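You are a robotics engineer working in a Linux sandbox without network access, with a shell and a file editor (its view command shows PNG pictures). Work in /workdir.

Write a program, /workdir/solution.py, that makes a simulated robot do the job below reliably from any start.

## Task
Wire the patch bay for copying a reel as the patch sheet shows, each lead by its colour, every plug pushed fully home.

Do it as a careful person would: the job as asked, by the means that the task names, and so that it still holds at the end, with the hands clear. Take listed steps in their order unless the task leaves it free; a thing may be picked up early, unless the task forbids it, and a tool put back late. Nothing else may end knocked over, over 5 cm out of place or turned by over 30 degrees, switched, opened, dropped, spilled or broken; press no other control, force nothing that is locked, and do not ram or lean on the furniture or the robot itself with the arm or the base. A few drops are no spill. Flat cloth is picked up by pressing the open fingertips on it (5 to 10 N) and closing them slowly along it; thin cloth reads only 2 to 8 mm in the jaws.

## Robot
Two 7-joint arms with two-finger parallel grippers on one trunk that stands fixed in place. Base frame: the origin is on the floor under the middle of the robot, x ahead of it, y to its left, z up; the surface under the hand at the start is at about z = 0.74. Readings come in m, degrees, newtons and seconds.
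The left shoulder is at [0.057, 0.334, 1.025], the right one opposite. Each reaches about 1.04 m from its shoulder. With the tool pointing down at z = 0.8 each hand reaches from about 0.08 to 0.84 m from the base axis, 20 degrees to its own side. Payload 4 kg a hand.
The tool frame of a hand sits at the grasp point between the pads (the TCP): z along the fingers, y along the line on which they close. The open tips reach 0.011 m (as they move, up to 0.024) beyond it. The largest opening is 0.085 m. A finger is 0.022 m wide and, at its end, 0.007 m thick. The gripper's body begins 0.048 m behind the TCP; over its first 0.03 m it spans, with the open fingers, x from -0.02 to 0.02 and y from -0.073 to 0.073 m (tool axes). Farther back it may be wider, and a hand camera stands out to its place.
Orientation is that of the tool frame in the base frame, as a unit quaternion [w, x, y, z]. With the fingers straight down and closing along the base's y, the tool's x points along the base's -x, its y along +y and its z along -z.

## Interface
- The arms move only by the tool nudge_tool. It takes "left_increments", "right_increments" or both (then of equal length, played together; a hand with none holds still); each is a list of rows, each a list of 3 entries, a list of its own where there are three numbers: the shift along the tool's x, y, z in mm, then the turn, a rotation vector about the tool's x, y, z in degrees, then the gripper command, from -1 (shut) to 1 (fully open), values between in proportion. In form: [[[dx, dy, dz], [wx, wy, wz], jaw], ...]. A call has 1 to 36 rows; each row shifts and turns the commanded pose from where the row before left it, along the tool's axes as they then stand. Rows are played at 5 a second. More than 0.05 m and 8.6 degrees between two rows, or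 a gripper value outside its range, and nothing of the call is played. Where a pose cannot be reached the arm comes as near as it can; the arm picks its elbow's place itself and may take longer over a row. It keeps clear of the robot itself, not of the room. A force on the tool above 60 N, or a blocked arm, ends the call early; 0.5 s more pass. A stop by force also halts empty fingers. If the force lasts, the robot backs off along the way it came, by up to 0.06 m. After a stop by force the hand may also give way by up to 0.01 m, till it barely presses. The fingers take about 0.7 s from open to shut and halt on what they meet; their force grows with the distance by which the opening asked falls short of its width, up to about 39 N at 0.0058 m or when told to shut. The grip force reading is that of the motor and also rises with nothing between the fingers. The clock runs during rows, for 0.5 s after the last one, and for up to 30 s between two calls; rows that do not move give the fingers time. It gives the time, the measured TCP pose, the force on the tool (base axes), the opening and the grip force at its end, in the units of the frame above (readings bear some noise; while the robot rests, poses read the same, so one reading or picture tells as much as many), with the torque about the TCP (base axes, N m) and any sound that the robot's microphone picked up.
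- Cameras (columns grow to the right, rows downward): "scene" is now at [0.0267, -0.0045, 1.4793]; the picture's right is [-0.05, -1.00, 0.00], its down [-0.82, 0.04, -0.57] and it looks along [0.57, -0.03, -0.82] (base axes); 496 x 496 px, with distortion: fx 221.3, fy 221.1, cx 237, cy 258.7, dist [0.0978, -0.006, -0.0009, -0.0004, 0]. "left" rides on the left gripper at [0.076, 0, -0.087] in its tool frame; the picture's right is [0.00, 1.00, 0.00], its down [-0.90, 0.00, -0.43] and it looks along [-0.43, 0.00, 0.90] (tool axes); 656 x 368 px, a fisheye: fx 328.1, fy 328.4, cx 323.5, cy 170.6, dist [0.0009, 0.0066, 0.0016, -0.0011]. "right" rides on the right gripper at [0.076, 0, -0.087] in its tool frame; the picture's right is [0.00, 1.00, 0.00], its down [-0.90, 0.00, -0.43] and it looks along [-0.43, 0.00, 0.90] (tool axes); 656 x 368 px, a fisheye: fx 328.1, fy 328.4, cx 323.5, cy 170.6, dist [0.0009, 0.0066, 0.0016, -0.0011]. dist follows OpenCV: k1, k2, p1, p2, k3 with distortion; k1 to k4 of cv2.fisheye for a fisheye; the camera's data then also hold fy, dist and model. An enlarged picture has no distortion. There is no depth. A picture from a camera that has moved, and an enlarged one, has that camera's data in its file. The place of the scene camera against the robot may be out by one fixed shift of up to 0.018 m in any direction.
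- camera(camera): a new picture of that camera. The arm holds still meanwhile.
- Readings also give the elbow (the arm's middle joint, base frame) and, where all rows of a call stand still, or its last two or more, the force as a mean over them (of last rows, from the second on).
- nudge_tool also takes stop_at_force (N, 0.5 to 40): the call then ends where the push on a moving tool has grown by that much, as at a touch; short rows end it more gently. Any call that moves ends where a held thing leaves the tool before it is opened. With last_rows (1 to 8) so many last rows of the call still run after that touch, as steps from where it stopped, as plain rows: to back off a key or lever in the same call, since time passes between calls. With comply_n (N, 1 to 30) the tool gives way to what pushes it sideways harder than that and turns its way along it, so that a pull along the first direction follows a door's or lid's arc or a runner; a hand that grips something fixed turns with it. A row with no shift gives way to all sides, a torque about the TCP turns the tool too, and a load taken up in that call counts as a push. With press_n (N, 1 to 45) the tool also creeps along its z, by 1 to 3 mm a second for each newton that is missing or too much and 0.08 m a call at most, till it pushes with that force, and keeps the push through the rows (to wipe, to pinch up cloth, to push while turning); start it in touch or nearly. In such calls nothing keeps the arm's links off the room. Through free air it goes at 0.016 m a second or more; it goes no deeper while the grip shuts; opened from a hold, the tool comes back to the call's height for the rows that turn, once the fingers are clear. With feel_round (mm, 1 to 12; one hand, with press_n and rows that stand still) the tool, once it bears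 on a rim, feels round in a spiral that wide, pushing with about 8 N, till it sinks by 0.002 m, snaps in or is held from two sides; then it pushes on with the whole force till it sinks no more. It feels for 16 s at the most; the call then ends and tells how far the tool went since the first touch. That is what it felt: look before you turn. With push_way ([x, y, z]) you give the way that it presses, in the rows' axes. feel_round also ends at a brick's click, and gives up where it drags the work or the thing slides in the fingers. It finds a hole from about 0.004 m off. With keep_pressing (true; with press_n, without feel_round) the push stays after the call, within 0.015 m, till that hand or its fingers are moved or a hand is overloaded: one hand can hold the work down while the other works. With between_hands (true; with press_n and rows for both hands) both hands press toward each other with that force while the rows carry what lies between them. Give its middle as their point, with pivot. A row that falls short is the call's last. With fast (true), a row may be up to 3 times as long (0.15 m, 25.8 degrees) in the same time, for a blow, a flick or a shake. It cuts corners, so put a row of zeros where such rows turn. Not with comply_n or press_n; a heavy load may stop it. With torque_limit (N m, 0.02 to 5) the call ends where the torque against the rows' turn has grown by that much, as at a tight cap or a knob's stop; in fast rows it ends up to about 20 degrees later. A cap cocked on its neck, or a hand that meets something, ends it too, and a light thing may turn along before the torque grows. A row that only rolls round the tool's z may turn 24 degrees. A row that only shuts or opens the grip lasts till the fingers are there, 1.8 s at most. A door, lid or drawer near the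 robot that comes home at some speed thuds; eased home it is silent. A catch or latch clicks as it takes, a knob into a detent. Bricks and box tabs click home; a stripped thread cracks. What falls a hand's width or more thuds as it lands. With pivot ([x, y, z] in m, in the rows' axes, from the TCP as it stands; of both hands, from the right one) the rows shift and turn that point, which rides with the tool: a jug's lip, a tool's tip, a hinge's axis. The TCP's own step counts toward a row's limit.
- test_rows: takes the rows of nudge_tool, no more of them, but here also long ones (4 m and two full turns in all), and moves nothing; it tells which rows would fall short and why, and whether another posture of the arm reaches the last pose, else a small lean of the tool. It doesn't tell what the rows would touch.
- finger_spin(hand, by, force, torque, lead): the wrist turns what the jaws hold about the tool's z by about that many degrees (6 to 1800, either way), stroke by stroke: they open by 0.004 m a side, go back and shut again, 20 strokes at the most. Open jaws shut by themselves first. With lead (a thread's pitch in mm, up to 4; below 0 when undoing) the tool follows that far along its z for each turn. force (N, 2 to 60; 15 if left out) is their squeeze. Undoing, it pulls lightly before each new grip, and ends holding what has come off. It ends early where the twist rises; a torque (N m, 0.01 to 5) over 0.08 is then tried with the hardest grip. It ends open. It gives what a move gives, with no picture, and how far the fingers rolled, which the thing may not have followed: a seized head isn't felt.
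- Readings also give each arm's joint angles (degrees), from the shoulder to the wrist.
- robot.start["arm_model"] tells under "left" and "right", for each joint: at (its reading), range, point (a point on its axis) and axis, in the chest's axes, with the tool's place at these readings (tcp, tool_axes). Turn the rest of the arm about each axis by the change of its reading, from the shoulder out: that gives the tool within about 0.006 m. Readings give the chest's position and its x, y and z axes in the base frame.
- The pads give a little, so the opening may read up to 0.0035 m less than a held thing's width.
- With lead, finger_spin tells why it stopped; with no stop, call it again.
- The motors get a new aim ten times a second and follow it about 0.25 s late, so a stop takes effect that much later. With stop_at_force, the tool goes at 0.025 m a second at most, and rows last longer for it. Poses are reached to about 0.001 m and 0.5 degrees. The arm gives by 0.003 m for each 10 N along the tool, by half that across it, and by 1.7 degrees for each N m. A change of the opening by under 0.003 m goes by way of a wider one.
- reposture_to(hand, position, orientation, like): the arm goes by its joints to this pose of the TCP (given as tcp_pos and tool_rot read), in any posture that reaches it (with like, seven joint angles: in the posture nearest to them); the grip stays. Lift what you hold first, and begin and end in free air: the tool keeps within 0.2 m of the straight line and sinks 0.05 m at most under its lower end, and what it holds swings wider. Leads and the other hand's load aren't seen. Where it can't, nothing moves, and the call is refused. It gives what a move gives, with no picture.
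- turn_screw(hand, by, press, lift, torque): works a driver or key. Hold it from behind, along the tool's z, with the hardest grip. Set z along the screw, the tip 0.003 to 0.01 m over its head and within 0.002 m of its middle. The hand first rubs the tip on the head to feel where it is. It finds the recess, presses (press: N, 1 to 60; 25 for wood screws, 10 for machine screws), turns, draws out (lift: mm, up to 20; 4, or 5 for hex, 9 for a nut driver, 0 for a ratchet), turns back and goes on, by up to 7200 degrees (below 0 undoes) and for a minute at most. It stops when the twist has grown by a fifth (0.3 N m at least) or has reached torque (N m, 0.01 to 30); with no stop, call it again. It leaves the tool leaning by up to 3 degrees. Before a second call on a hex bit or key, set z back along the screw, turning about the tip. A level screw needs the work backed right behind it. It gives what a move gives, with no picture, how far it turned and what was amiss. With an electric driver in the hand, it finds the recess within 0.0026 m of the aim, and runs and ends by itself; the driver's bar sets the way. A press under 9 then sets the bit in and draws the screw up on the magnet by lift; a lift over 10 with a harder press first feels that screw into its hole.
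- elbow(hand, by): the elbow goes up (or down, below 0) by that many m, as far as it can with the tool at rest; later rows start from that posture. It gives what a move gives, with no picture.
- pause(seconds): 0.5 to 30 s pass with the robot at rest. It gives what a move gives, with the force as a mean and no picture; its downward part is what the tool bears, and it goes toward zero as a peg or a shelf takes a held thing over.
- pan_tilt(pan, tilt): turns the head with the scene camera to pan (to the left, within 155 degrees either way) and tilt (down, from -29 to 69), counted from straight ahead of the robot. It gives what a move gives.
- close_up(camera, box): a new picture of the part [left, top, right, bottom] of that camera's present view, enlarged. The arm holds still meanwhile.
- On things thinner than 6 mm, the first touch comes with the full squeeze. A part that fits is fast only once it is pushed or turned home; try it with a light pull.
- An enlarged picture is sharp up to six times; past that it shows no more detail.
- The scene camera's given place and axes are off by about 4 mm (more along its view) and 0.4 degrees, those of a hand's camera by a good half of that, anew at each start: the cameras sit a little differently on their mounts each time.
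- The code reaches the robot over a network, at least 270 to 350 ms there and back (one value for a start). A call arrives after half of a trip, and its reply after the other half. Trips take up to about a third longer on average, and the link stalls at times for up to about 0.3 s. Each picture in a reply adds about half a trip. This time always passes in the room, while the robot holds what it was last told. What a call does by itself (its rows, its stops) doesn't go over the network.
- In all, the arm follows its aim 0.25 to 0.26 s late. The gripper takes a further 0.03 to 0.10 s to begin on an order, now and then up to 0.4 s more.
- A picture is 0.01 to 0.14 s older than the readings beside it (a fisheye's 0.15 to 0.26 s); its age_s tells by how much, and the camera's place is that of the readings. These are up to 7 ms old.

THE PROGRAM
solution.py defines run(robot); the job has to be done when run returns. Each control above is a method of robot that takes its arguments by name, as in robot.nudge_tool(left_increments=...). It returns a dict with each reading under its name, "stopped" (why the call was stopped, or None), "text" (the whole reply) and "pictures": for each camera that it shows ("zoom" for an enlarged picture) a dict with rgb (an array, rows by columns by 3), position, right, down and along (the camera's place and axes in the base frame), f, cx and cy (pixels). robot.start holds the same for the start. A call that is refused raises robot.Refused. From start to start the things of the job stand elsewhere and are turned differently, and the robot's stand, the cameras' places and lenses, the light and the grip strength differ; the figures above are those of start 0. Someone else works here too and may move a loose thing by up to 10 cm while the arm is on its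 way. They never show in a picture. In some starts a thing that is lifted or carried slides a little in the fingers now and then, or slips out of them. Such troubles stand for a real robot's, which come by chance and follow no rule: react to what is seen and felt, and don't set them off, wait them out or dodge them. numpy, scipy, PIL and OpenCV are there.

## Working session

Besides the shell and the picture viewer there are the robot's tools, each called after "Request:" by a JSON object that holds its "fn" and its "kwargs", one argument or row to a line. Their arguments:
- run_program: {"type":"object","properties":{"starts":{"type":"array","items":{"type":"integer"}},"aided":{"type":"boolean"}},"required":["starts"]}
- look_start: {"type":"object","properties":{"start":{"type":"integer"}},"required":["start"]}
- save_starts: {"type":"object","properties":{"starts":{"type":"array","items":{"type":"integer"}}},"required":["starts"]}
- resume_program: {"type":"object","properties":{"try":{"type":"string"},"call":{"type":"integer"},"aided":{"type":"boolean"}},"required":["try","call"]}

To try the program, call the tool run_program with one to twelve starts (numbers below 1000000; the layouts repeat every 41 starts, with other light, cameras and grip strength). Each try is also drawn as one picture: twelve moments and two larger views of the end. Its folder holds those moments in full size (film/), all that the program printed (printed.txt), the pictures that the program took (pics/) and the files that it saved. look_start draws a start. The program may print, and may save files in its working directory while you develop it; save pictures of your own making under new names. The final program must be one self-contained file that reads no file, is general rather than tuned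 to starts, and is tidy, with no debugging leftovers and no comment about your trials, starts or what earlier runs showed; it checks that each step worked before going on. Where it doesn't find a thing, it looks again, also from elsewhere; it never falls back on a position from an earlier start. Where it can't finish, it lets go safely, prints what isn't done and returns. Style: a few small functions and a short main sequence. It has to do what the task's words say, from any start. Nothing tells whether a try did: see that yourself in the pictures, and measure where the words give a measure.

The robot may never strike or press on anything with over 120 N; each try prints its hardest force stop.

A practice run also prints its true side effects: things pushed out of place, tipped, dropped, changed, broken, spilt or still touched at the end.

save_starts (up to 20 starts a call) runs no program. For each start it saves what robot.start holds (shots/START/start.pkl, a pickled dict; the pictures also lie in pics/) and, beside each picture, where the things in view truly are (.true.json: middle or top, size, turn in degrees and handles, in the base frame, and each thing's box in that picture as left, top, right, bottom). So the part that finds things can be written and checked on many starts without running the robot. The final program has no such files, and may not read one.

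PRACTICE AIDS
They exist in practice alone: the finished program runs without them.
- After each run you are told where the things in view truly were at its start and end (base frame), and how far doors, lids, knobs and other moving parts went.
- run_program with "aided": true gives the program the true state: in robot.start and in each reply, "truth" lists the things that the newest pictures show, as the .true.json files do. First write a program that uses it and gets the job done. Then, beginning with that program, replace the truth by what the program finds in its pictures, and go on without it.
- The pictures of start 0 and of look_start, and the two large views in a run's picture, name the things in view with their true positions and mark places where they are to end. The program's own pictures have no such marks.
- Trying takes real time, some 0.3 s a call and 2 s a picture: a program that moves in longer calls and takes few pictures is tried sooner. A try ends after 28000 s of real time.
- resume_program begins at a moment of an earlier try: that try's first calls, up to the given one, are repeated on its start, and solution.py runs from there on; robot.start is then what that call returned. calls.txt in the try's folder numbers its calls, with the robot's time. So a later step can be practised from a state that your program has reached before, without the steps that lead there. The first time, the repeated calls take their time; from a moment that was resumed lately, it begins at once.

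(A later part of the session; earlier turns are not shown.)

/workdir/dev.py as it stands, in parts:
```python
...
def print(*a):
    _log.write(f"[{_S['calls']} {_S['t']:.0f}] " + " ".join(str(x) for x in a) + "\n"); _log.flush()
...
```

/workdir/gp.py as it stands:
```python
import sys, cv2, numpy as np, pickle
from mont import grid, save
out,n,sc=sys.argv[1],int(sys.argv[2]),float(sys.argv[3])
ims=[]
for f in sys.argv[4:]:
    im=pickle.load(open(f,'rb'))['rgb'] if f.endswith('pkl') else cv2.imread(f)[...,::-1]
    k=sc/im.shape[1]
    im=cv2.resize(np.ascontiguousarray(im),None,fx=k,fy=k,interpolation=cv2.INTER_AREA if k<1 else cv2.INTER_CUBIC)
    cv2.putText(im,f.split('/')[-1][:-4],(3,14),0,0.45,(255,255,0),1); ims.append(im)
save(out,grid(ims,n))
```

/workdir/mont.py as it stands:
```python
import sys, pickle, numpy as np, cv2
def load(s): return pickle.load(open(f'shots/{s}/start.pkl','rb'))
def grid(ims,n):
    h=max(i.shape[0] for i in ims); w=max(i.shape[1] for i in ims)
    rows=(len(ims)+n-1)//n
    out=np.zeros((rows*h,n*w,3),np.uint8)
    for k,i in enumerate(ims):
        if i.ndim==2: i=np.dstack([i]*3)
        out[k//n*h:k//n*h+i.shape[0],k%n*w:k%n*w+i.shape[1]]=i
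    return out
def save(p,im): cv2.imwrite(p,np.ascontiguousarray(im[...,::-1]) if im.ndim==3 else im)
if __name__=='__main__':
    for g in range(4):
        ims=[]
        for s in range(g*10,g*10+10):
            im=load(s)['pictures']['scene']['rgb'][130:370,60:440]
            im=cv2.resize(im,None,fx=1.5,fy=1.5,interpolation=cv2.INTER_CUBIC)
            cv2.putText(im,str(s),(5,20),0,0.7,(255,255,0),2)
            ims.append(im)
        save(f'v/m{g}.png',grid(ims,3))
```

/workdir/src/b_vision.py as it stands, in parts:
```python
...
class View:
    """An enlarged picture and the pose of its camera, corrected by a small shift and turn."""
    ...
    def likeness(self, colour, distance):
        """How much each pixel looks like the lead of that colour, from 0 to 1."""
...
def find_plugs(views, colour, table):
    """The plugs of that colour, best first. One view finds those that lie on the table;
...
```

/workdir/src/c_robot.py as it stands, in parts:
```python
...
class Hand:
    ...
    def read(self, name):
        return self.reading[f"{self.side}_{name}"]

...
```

Request:
{"fn": "run_program", "kwargs": {
  "starts": [0,1],
  "aided": true
}}

```text
start 0: the program ran to its end; ended at 290 s after 166 calls; force stops 0; side effects: none; picture: runs/014_start0/film.png
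truly, at the start (base frame, m): patch lead middle [0.495, 0.366, 0.743]; jack plug middle [0.473, 0.236, 0.747], turned 165.0 degrees; jack plug middle [0.517, 0.236, 0.747], turned 107.0 degrees; patch lead middle [0.424, -0.348, 0.743]; jack plug middle [0.415, -0.217, 0.747], turned 53.0 degrees; jack plug middle [0.459, -0.221, 0.747], turned 155.0 degrees; patch lead middle [0.359, 0.299, 0.743]; jack plug middle [0.372, 0.169, 0.747], turned 161.0 degrees; jack plug middle [0.415, 0.18, 0.747], turned 178.0 degrees; patch lead middle [0.512, -0.442, 0.743]; jack plug middle [0.485, -0.314, 0.747], turned 169.0 degrees; jack plug middle [0.529, -0.312, 0.747], turned 90.0 degrees; patch lead middle [0.627, 0.348, 0.743]; jack plug middle [0.582, 0.225, 0.747], turned 71.0 degrees; jack plug middle [0.625, 0.218, 0.747], turned 153.0 degrees; patch sheet middle [0.728, -0.297, 0.873], turned -102.0 degrees
truly, at the end (base frame, m): patch lead middle [0.495, 0.366, 0.743]; jack plug middle [0.473, 0.236, 0.747], turned 165.0 degrees; jack plug middle [0.517, 0.236, 0.747], turned 107.0 degrees; patch lead middle [0.425, -0.347, 0.743]; jack plug middle [0.417, -0.217, 0.747], turned 172.0 degrees; jack plug middle [0.459, -0.221, 0.747], turned 152.0 degrees; patch lead middle [0.575, -0.193, 0.796]; jack plug middle [0.525, -0.158, 0.798], turned -180.0 degrees; jack plug middle [0.431, -0.196, 0.754], turned -97.0 degrees; patch lead middle [0.556, 0.028, 0.823]; jack plug middle [0.431, 0.086, 0.761], turned 35.0 degrees; jack plug middle [0.525, 0.077, 0.798], turned -1.0 degrees; patch lead middle [0.627, 0.348, 0.743]; jack plug middle [0.582, 0.225, 0.747], turned 71.0 degrees; jack plug middle [0.625, 0.218, 0.747], turned 153.0 degrees

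start 1: the program ran to its end; ended at 240 s after 132 calls; force stops 0; side effects: none; picture: runs/014_start1/film.png
truly, at the start (base frame, m): patch lead middle [0.551, 0.414, 0.743]; jack plug middle [0.585, 0.287, 0.747], turned -170.0 degrees; jack plug middle [0.625, 0.305, 0.747], turned 138.0 degrees; patch lead middle [0.491, -0.157, 0.743]; jack plug middle [0.453, -0.031, 0.747], turned 66.0 degrees; jack plug middle [0.497, -0.026, 0.747], turned 168.0 degrees; patch lead middle [0.469, 0.414, 0.743]; jack plug middle [0.439, 0.286, 0.747], turned 150.0 degrees; jack plug middle [0.483, 0.284, 0.747], turned 152.0 degrees; patch lead middle [0.705, -0.305, 0.743]; jack plug middle [0.643, -0.191, 0.747], turned -169.0 degrees; jack plug middle [0.684, -0.175, 0.747], turned 151.0 degrees; patch lead middle [0.737, 0.419, 0.743]; jack plug middle [0.709, 0.291, 0.747], turned 79.0 degrees; jack plug middle [0.753, 0.289, 0.747], turned 161.0 degrees
truly, at the end (base frame, m): patch lead middle [0.551, 0.414, 0.743]; jack plug middle [0.585, 0.287, 0.747], turned -170.0 degrees; jack plug middle [0.625, 0.305, 0.747], turned 138.0 degrees; patch lead middle [0.491, -0.157, 0.743]; jack plug middle [0.453, -0.031, 0.747], turned 93.0 degrees; jack plug middle [0.497, -0.026, 0.748], turned -176.0 degrees; patch lead middle [0.669, -0.087, 0.788]; jack plug middle [0.625, -0.059, 0.798], turned 179.0 degrees; jack plug middle [0.522, -0.088, 0.749], turned -97.0 degrees; patch lead middle [0.705, -0.305, 0.743]; jack plug middle [0.643, -0.191, 0.747], turned -169.0 degrees; jack plug middle [0.684, -0.175, 0.747], turned 151.0 degrees; patch lead middle [0.737, 0.419, 0.743]; jack plug middle [0.709, 0.291, 0.747], turned 79.0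 degrees; jack plug middle [0.753, 0.289, 0.747], turned 161.0 degrees
```

```bash
cd /workdir && grep -v "  pic" runs/014_start0/log.txt | cut -c1-330
```

```text
[4 3] > survey []
[11 16] > calibrate [left, Place([ 0.552 -0.036  0.79 ] -1.00)]
[12 18]   grip left 0.085 0.0851 0.1 ([0.3502 0.5002 1.1002] h-90 d70) [0.5, 0.1, 0.6] [-87  23 -64  84   2  93 113]
[24 43]   cal Place([ 0.5547 -0.0416  0.7894] -0.29) [ 0.002   0.0008 -0.0035  0.001  -0.0013  0.0014] [ 0.0696 -0.1207]
[24 43] > calibrate [right, Place([ 0.552 -0.036  0.79 ] -1.00)]
[25 44]   grip right 0.085 0.0852 0.0 ([ 0.3497 -0.5001  1.1   ] h90 d70) [0.3, 0.0, -0.5] [-87  23 -63  84   2  93 114]
[37 68]   cal Place([ 0.5547 -0.0411  0.7892] 0.15) [ 0.0016 -0.      0.002  -0.0068  0.0001 -0.0026] [ 0.0473 -0.1244]
[38 68] > wire [yellow]
[38 68] > fetch [yellow]
[38 68] > scan [yellow]
[41 68] < scan [P([0.3705 0.1776 0.7469] h-74 d0 s0.98 e[1, 0, 0]), P([0.4128 0.1894 0.7469] h-74 d0 s0.98 e[0, 1, 0])] cpu 0.1
[41 68] > inspect [left, [0.3705 0.1776 0.7469]]
[45 76] < inspect {yellow: [P([0.4117 0.1879 0.748 ] h-74 d1 s0.99 e[-1, -1, 1]), P([0.3696 0.1762 0.7481] h-75 d1 s0.99 e[0, -1, 1])]} cpu 1.9
[47 76] > take [left, P([0.3696 0.1762 0.7481] h-75 d1 s0.99 e[0, -1, 1]), [([0.3664 0.1878 0.7624] h-75 d31), 0.034, 30, 0, False], yellow]
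[53 88]   grip left 0.0 0.0149 38.7 ([0.3667 0.1879 0.7621] h-75 d31) [0.7, -0.2, 1.9] [-64  84 -51 137   4  -2 111]
[54 88] < fetch left cpu 2.1
[54 88] > lay_out [left, 11]
[57 100] > insert [left, 11]
[64 112] peck (0.0, 0.0) 9.5 [3.3, 1.6, 1.6]
[65 116]   EXTRA nudge_tool {'heard': 'snap'} None
[65 116] home 30.4 [2.5, 1.7, 9.9] snap
[66 118]   grip left 0.026 0.0264 0.1 ([ 0.511  -0.1583  0.8181] h-180 d121) [-0.1, 0.0, 0.4] [ 45  55 -28  78  66  54  78]
[67 120] > fetch [yellow]
[67 120] > scan [yellow]
[72 128] < scan [P([ 0.4424 -0.199   0.7469] h173 d0 s0.89 e[2, -2, -7])] cpu 0.2
[72 128] > inspect [right, [ 0.4424 -0.199   0.7469]]
[76 135] < inspect {blue: [P([ 0.4159 -0.2257  0.745 ] h84 d4 s0.97 e[0, 0, -3]), P([ 0.4583 -0.2307  0.745 ] h84 d4 s0.97 e[0, -1, -3])], yellow: [P([ 0.439  -0.197   0.7547] h174 d8 s0.97 e[-1, 0, 0])]} cpu 3.7
[76 135] ! fetch no room to grip the yellow plug
[76 135] ! wire no room to grip the yellow plug
[76 135] Not done: no room to grip the yellow plug
[77 140]   grip left 0.03 0.0301 0.0 ([0.3501 0.4999 1.0998] h-90 d70) [-0.3, -0.7, 0.5] [-87  23 -63  85   2  93 114]
[78 141]   grip right 0.03 0.0301 0.1 ([ 0.3809 -0.2297  0.917 ] h90 d65) [-0.3, -0.6, 0.1] [-51  28 -61 121  -1  42  84]
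[78 141] > wire [blue]
[78 141] > fetch [blue]
[78 141] > scan [blue]
[85 148] < scan [P([ 0.4148 -0.2258  0.7469] h82 d0 s0.94 e[-1, 0, 0]), P([ 0.4567 -0.2309  0.7469] h83 d0 s0.92 e[-1, -1, 0])] cpu 0.2
[85 148] > inspect [right, [ 0.4148 -0.2258  0.7469]]
[89 154] < inspect {blue: [P([ 0.4162 -0.2247  0.7446] h83 d1 s0.97 e[0, 1, -3]), P([ 0.4584 -0.2297  0.7455] h84 d1 s0.96 e[0, 0, -2])], yellow: [P([ 0.4393 -0.197   0.7545] h175 d-11 s0.96 e[0, 0, 2])], white: [P([ 0.4705 -0.1906  0.7586] h172 d72 s0.60 e[9, 31, 3]), P([ 0.4607 -0.3156  0.7485] h-84 d62 s0.51 e[-24, -6, -6]), 
[89 154] ! fetch no room to grip the blue plug
[89 154] ! wire no room to grip the blue plug
[89 154] Not done: no room to grip the blue plug
[90 159]   grip left 0.03 0.0301 0.0 ([0.3502 0.4998 1.0998] h-90 d70) [0.6, -0.7, 0.1] [-87  23 -63  85   2  93 114]
[91 160]   grip right 0.03 0.0301 0.0 ([ 0.3544 -0.2538  0.9147] h90 d65) [-0.2, -0.2, 0.0] [-60  26 -64 125  -2  42  90]
[91 160] > wire [white]
[91 160] > fetch [white]
[91 160] > scan [white]
[98 166] < scan [P([0.6292 0.2261 0.7469] h-100 d0 s0.86 e[3, -1, 0]), P([0.5856 0.2335 0.7469] h-101 d0 s0.85 e[2, 0, 0]), P([ 0.644  -0.2107  0.7469] h-176 d0 s0.59 e[110, -53, -51]), P([ 0.457  -0.3166  0.7469] h-88 d0 s0.52 e[-28, -12, 0])] cpu 0.6
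[98 166] > inspect [left, [0.6292 0.2261 0.7469]]
[102 174] < inspect {white: [P([0.5832 0.2329 0.7466] h-100 d2 s0.96 e[0, -1, -1]), P([0.6262 0.2258 0.748 ] h-104 d-12 s0.92 e[-1, -1, 3])]} cpu 2.6
[102 174] ! fetch no room to grip the white plug
[102 174] ! wire no room to grip the white plug
[102 174] Not done: no room to grip the white plug
[103 178]   grip left 0.03 0.0301 0.1 ([0.4928 0.2573 0.9195] h-90 d65) [0.7, -1.1, -0.3] [-42  39 -55 101   8  52  80]
[104 179]   grip right 0.03 0.0301 0.1 ([ 0.3498 -0.5002  1.1002] h90 d70) [-1.0, 0.3, -0.4] [-87  23 -64  85   2  93 114]
[104 179] > wire [red]
[104 179] > fetch [red]
[104 179] > scan [red]
[111 185] < scan [P([0.4743 0.2452 0.7469] h-89 d0 s0.96 e[1, 0, 0]), P([0.5185 0.2453 0.7469] h-90 d0 s0.96 e[2, 0, 0])] cpu 0.1
[111 185] > inspect [left, [0.4743 0.2452 0.7469]]
[115 191] < inspect {red: [P([0.5178 0.2439 0.7443] h-90 d-1 s0.99 e[1, -1, -2]), P([0.4734 0.2441 0.7441] h-91 d-4 s0.98 e[0, -1, -2])], white: [P([0.4603 0.3103 0.7902] h89 d-41 s0.66 e[-13, 81, 49])]} cpu 2.9
[115 191] ! fetch no room to grip the red plug
[115 191] ! wire no room to grip the red plug
[115 191] Not done: no room to grip the red plug
[116 196]   grip left 0.03 0.0301 0.1 ([0.4125 0.2746 0.9174] h-90 d65) [0.5, 0.2, 0.0] [-54  32 -59 115   3  47  87]
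[117 197]   grip right 0.03 0.0301 0.1 ([ 0.3499 -0.4998  1.1   ] h90 d70) [0.3, 0.2, -0.2] [-87  23 -64  85   2  93 114]
[117 197] > wire [green]
[117 197] > fetch [green]
[117 197] > scan [green]
[124 203] < scan [P([ 0.4839 -0.3226  0.7469] h91 d0 s0.94 e[-1, 0, 0]), P([ 0.5279 -0.3212  0.7469] h92 d0 s0.93 e[-1, 0, 0])] cpu 0.1
[124 203] > inspect [right, [ 0.4839 -0.3226  0.7469]]
[128 209] < inspect {blue: [P([ 0.4567 -0.239   0.7435] h85 d3 s0.64 e[-2, -9, -4]), P([ 0.4137 -0.2393  0.7431] h85 d3 s0.58 e[-2, -13, -4])], green: [P([ 0.4853 -0.3223  0.7469] h93 d-0 s0.98 e[0, 1, 0]), P([ 0.5292 -0.3204  0.7461] h92 d-0 s0.98 e[0, 1, -1])], white: [P([ 0.4751 -0.3955  0.7576] h-86 d-38 s0.59 e[-9, -89, 16]
[129 209] > take [right, P([ 0.5292 -0.3204  0.7461] h92 d-0 s0.98 e[0, 1, -1]), [([ 0.5298 -0.3327  0.7601] h92 d30), 0.034, 30, 0, False], green]
[137 226]   grip right 0.0 0.0147 38.8 ([ 0.5301 -0.333   0.7617] h93 d30) [-0.1, 0.2, 1.7] [-56  83 -54  79   3  64 115]
[138 226] < fetch right cpu 5.4
[138 226] > lay_out [right, 6]
[141 239] > insert [right, 6]
[148 252] peck (0.0, 0.0) 9.0 [0.4, 1.7, 0.2]
[149 256]   EXTRA nudge_tool {'heard': 'snap'} None
[149 256] home 29.5 [-3.7, -4.1, 15.9] snap
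[150 258]   grip right 0.026 0.0265 0.1 ([0.5108 0.0768 0.8188] h179 d120) [0.2, -0.1, 0.2] [ 38  49 -26  93  71  47  72]
[151 260] > fetch [green]
[151 260] > scan [green]
[156 268] < scan [P([0.4478 0.0842 0.7469] h159 d0 s0.96 e[8, 1, -14])] cpu 0.2
[156 268] > inspect [right, [0.4478 0.0842 0.7469]]
[160 276] < inspect {green: [P([0.4357 0.0821 0.7638] h148 d37 s0.97 e[-1, 0, -3])]} cpu 2.6
[160 276] ! fetch no room to grip the green plug
[160 276] ! wire no room to grip the green plug
[160 276] Not done: no room to grip the green plug
[161 280]   grip left 0.03 0.0301 0.0 ([0.35 0.5  1.1 ] h-90 d70) [-0.1, 0.1, 1.0] [-87  23 -64  85   2  93 113]
[162 281]   grip right 0.03 0.0304 0.0 ([0.3871 0.0581 0.9179] h90 d65) [-0.3, 0.6, -0.3] [  6  34 -47 105  12  32  37]
```

View /workdir/runs/014_start0/film.png

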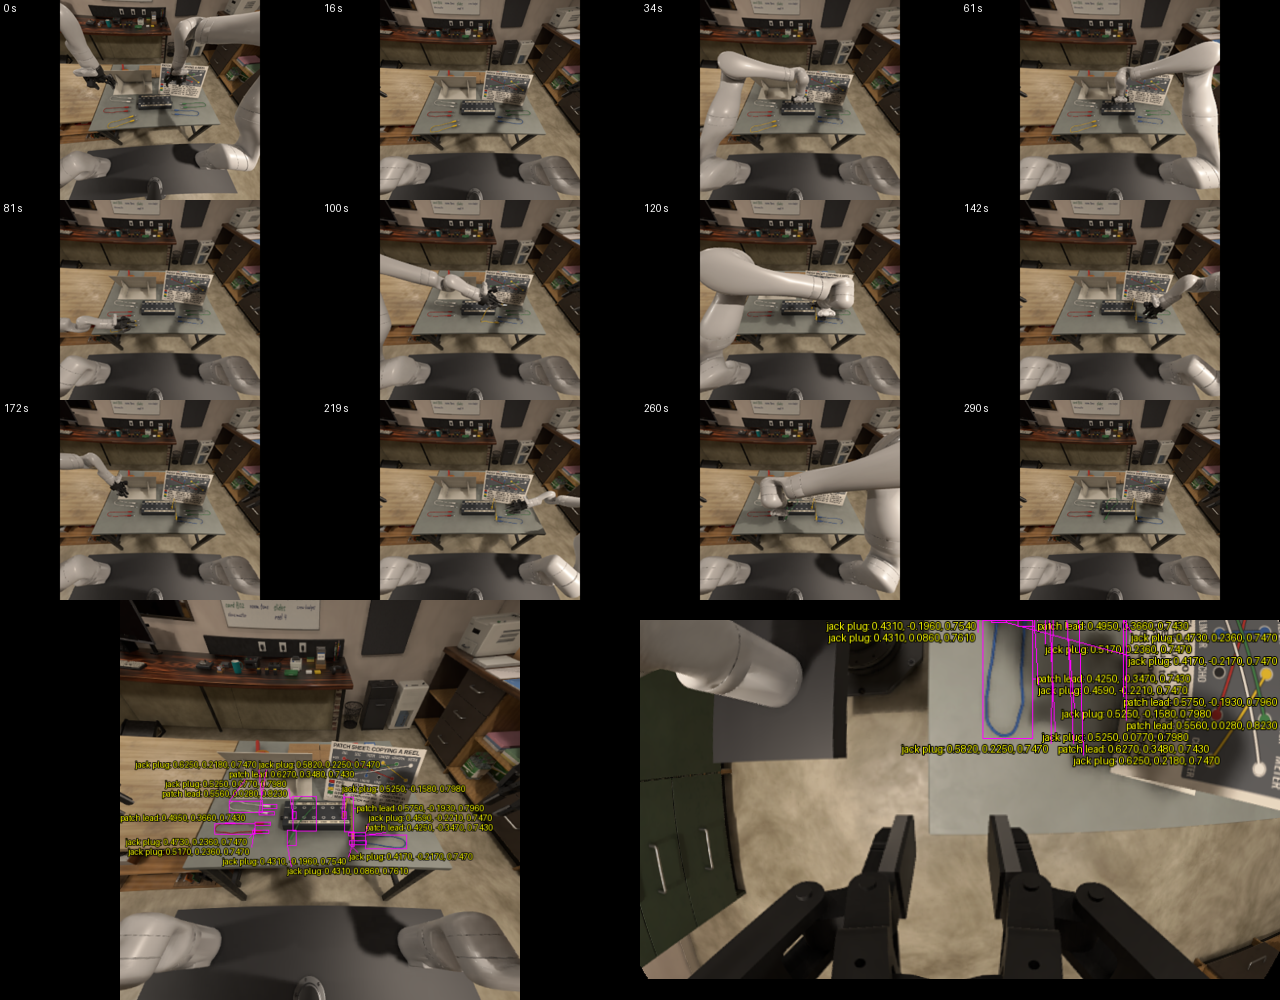

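```bash
cd /workdir && ls runs/014_start0/*.pkl | xargs -n1 basename | tr '\n' ' '; grep -v "  pic" runs/014_start1/log.txt | grep -E "cal |peck|home|inspect|! fetch" | cut -c1-250; python gp.py v/a.png 3 496 runs/014_start0/{021,024,025}*.pkl runs/014_start0/{049,052,053}*.pkl runs/014_start1/{021,024,025}*.pkl
```

```text
001_survey_s.pkl 002_calibrate_l.pkl 003_calibrate_l.pkl 004_calibrate_l.pkl 005_calibrate_l.pkl 006_calibrate_l.pkl 007_calibrate_r.pkl 008_calibrate_r.pkl 009_calibrate_r.pkl 010_calibrate_r.pkl 011_calibrate_r.pkl 012_survey_s.pkl 013_scan_s.pkl 014_scan_s.pkl 015_scan_s.pkl 016_inspect_l.pkl 017_inspect_l.pkl 018_take_l.pkl 019_take_l.pkl 020_insert_l.pkl 021_scan_s.pkl 022_scan_s.pkl 023_scan_s.pkl 024_inspect_r.pkl 025_inspect_r.pkl 026_scan_s.pkl 027_scan_s.pkl 028_scan_s.pkl 029_inspect_r.pkl 030_inspect_r.pkl 031_scan_s.pkl 032_scan_s.pkl 033_scan_s.pkl 034_inspect_l.pkl 035_inspect_l.pkl 036_scan_s.pkl 037_scan_s.pkl 038_scan_s.pkl 039_inspect_l.pkl 040_inspect_l.pkl 041_scan_s.pkl 042_scan_s.pkl 043_scan_s.pkl 044_inspect_r.pkl 045_inspect_r.pkl 046_take_r.pkl 047_take_r.pkl 048_insert_r.pkl 049_scan_s.pkl 050_scan_s.pkl 051_scan_s.pkl 052_inspect_r.pkl 053_inspect_r.pkl [24 55]   cal Place([0.6549 0.0587 0.7905] -0.25) [ 0.0018  0.0006  0.0013  0.0004 -0.0006  0.0064] [ 0.0175 -0.1053]
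[37 83]   cal Place([0.6541 0.0589 0.7906] -0.13) [ 0.001   0.0029 -0.0015  0.0036  0.0019  0.005 ] [-0.004  -0.0953]
[41 83] > inspect [left, [0.4406 0.296  0.748 ]]
[45 91] < inspect {yellow: [P([0.4395 0.2947 0.748 ] h-94 d-2 s0.98 e[0, 0, 1]), P([0.4833 0.2918 0.7483] h-94 d-2 s0.98 e[0, -1, 2])]} cpu 3.1
[66 132] peck (0.0, 0.0) 8.9 [2.4, 1.7, 0.7]
[67 136] home 29.7 [-0.4, 3.0, 13.1] snap
[74 148] ! fetch no loose yellow plug is in sight
[83 158] > inspect [right, [ 0.4534 -0.0404  0.748 ]]
[87 166] < inspect {blue: [P([ 0.4538 -0.0401  0.7482] h97 d-1 s0.98 e[0, 0, 1]), P([ 0.4979 -0.035   0.7491] h98 d-1 s0.96 e[0, 0, 1])], white: [P([ 0.4611 -0.1043  0.8357] h-97 d54 s0.52 e[-62, -22, 79])]} cpu 4.2
[87 166] ! fetch no room to grip the blue plug
[96 181] > inspect [left, [0.7553 0.2963 0.748 ]]
[100 189] < inspect {white: [P([0.7092 0.299  0.7478] h-92 d3 s0.91 e[0, -1, 0]), P([0.7532 0.2967 0.7467] h-93 d1 s0.85 e[0, -1, 0]), P([0.7412 0.3702 0.7718] h71 d31 s0.58 e[-9, 88, 20]), P([0.7213 0.3012 0.8052] h-94 d-3 s0.55 e[12, 1, 59])]} cpu 
[100 189] ! fetch no room to grip the white plug
[109 201] > inspect [left, [0.5817 0.295  0.748 ]]
[113 208] < inspect {red: [P([0.6213 0.3126 0.7474] h-65 d2 s0.98 e[0, -1, 0]), P([0.5808 0.2946 0.7478] h-66 d-14 s0.83 e[-1, 0, 3])], white: [P([0.6635 0.2429 0.759 ] h-9 d57 s0.59 e[-41, -49, 5]), P([0.5673 0.3514 0.8119] h109 d27 s0.55 e[-20, 72,
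[113 208] ! fetch no room to grip the red plug
[122 220] > inspect [right, [ 0.6452 -0.2016  0.748 ]]
[126 227] < inspect {green: [P([ 0.6862 -0.1836  0.7488] h110 d0 s0.98 e[-1, 0, 2]), P([ 0.645  -0.1987  0.7495] h110 d0 s0.98 e[-1, 1, 2])], white: [P([ 0.7232 -0.2728  0.7602] h-71 d-18 s0.57 e[42, -106, 16]), P([ 0.7128 -0.223   0.7436] h109 d-16 
[126 227] ! fetch no room to grip the green plug
```

View /workdir/v/a.png

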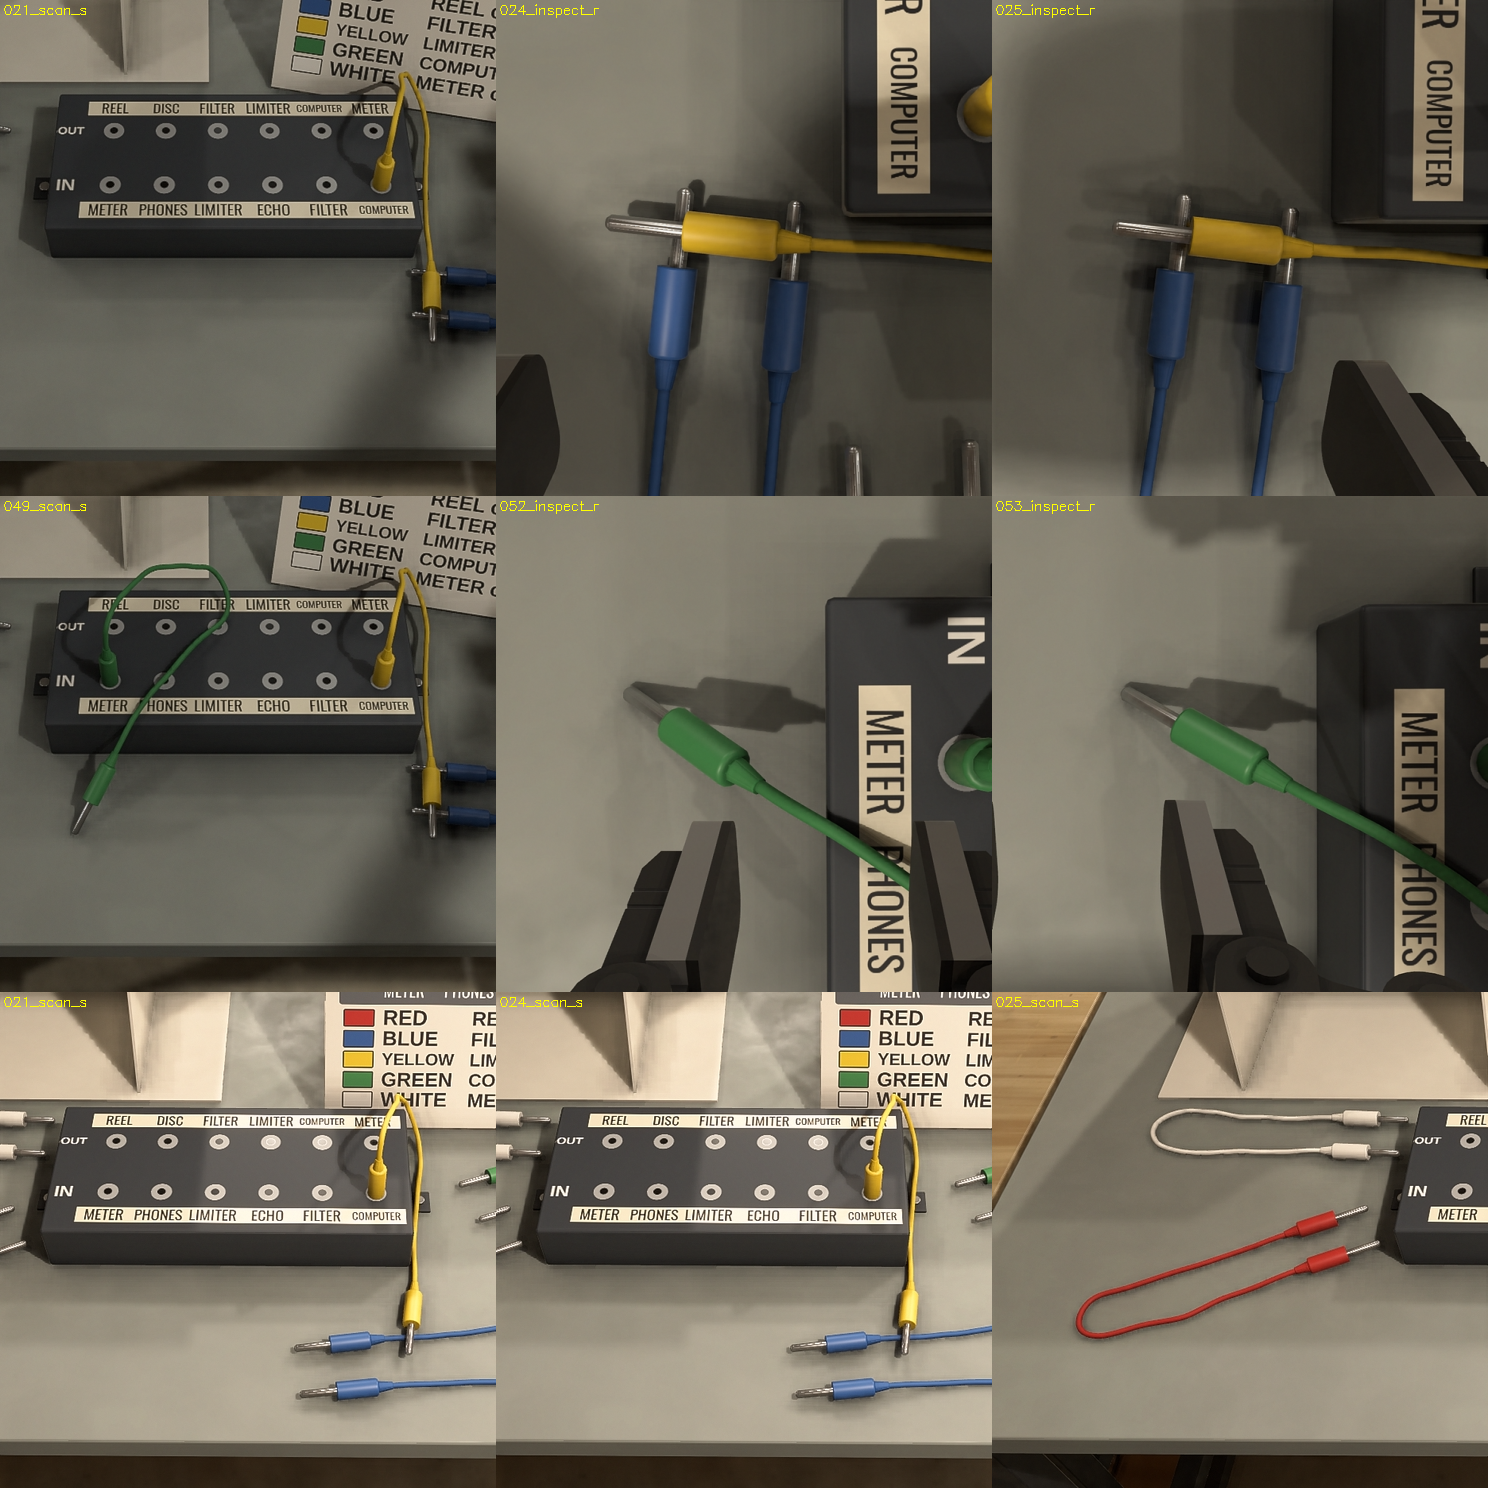

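```bash
cd /workdir && cat > off.py <<'E'
import pickle,glob,sys,time
exec(''.join(open(f).read() for f in sorted(glob.glob('/workdir/src/*.py'))))
np.set_printoptions(suppress=True,precision=4,linewidth=200)
from mont import grid,save
def V(f):
    f=glob.glob(f+'*.pkl')[0] if not f.endswith('pkl') else f
    p=pickle.load(open(f,'rb')); return View(p,p['correction'],p['grey'])
def truth(v): return np.array([t['centre'] for t in v.picture['truth'] or [] if t['name']=='jack plug']).reshape(-1,3)
E
cat > t2.py <<'E'
exec(open('off.py').read())
v=V('runs/014_start1/021'); print(v.grey, v.picture['rgb'][310:325:3,412], find_plugs([v],'yellow',.7405))
ims=[v.picture['rgb']]+[(255*v.likeness(c,0.9)).astype(np.uint8) for c in ('yellow','white')]
for f,d in (('runs/014_start1/025',.9),('runs/014_start0/034',.29),('runs/014_start0/039',.29)):
    v=V(f); ims+=[cv2.resize(x,(496,496)) for x in (v.picture['rgb'],(255*v.likeness('white',d)).astype(np.uint8))]
save('v/a.png',grid(ims,3))
E
python t2.py
```

```text
[ 0.0567 -0.1213] [[255 240 132]
 [255 242 134]
 [255 240 133]
 [255 242 134]
 [253 239 132]] [Plug(centre=array([ 0.6764, -0.0643,  0.748 ]), heading=np.float64(174.06040333682267), dip=0.0, score=np.float64(0.8589748063335556)), Plug(centre=array([ 0.8406, -0.05  ,  0.748 ]), heading=np.float64(-93.28567841950851), dip=0.0, score=np.float64(0.522318050153379))]
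```

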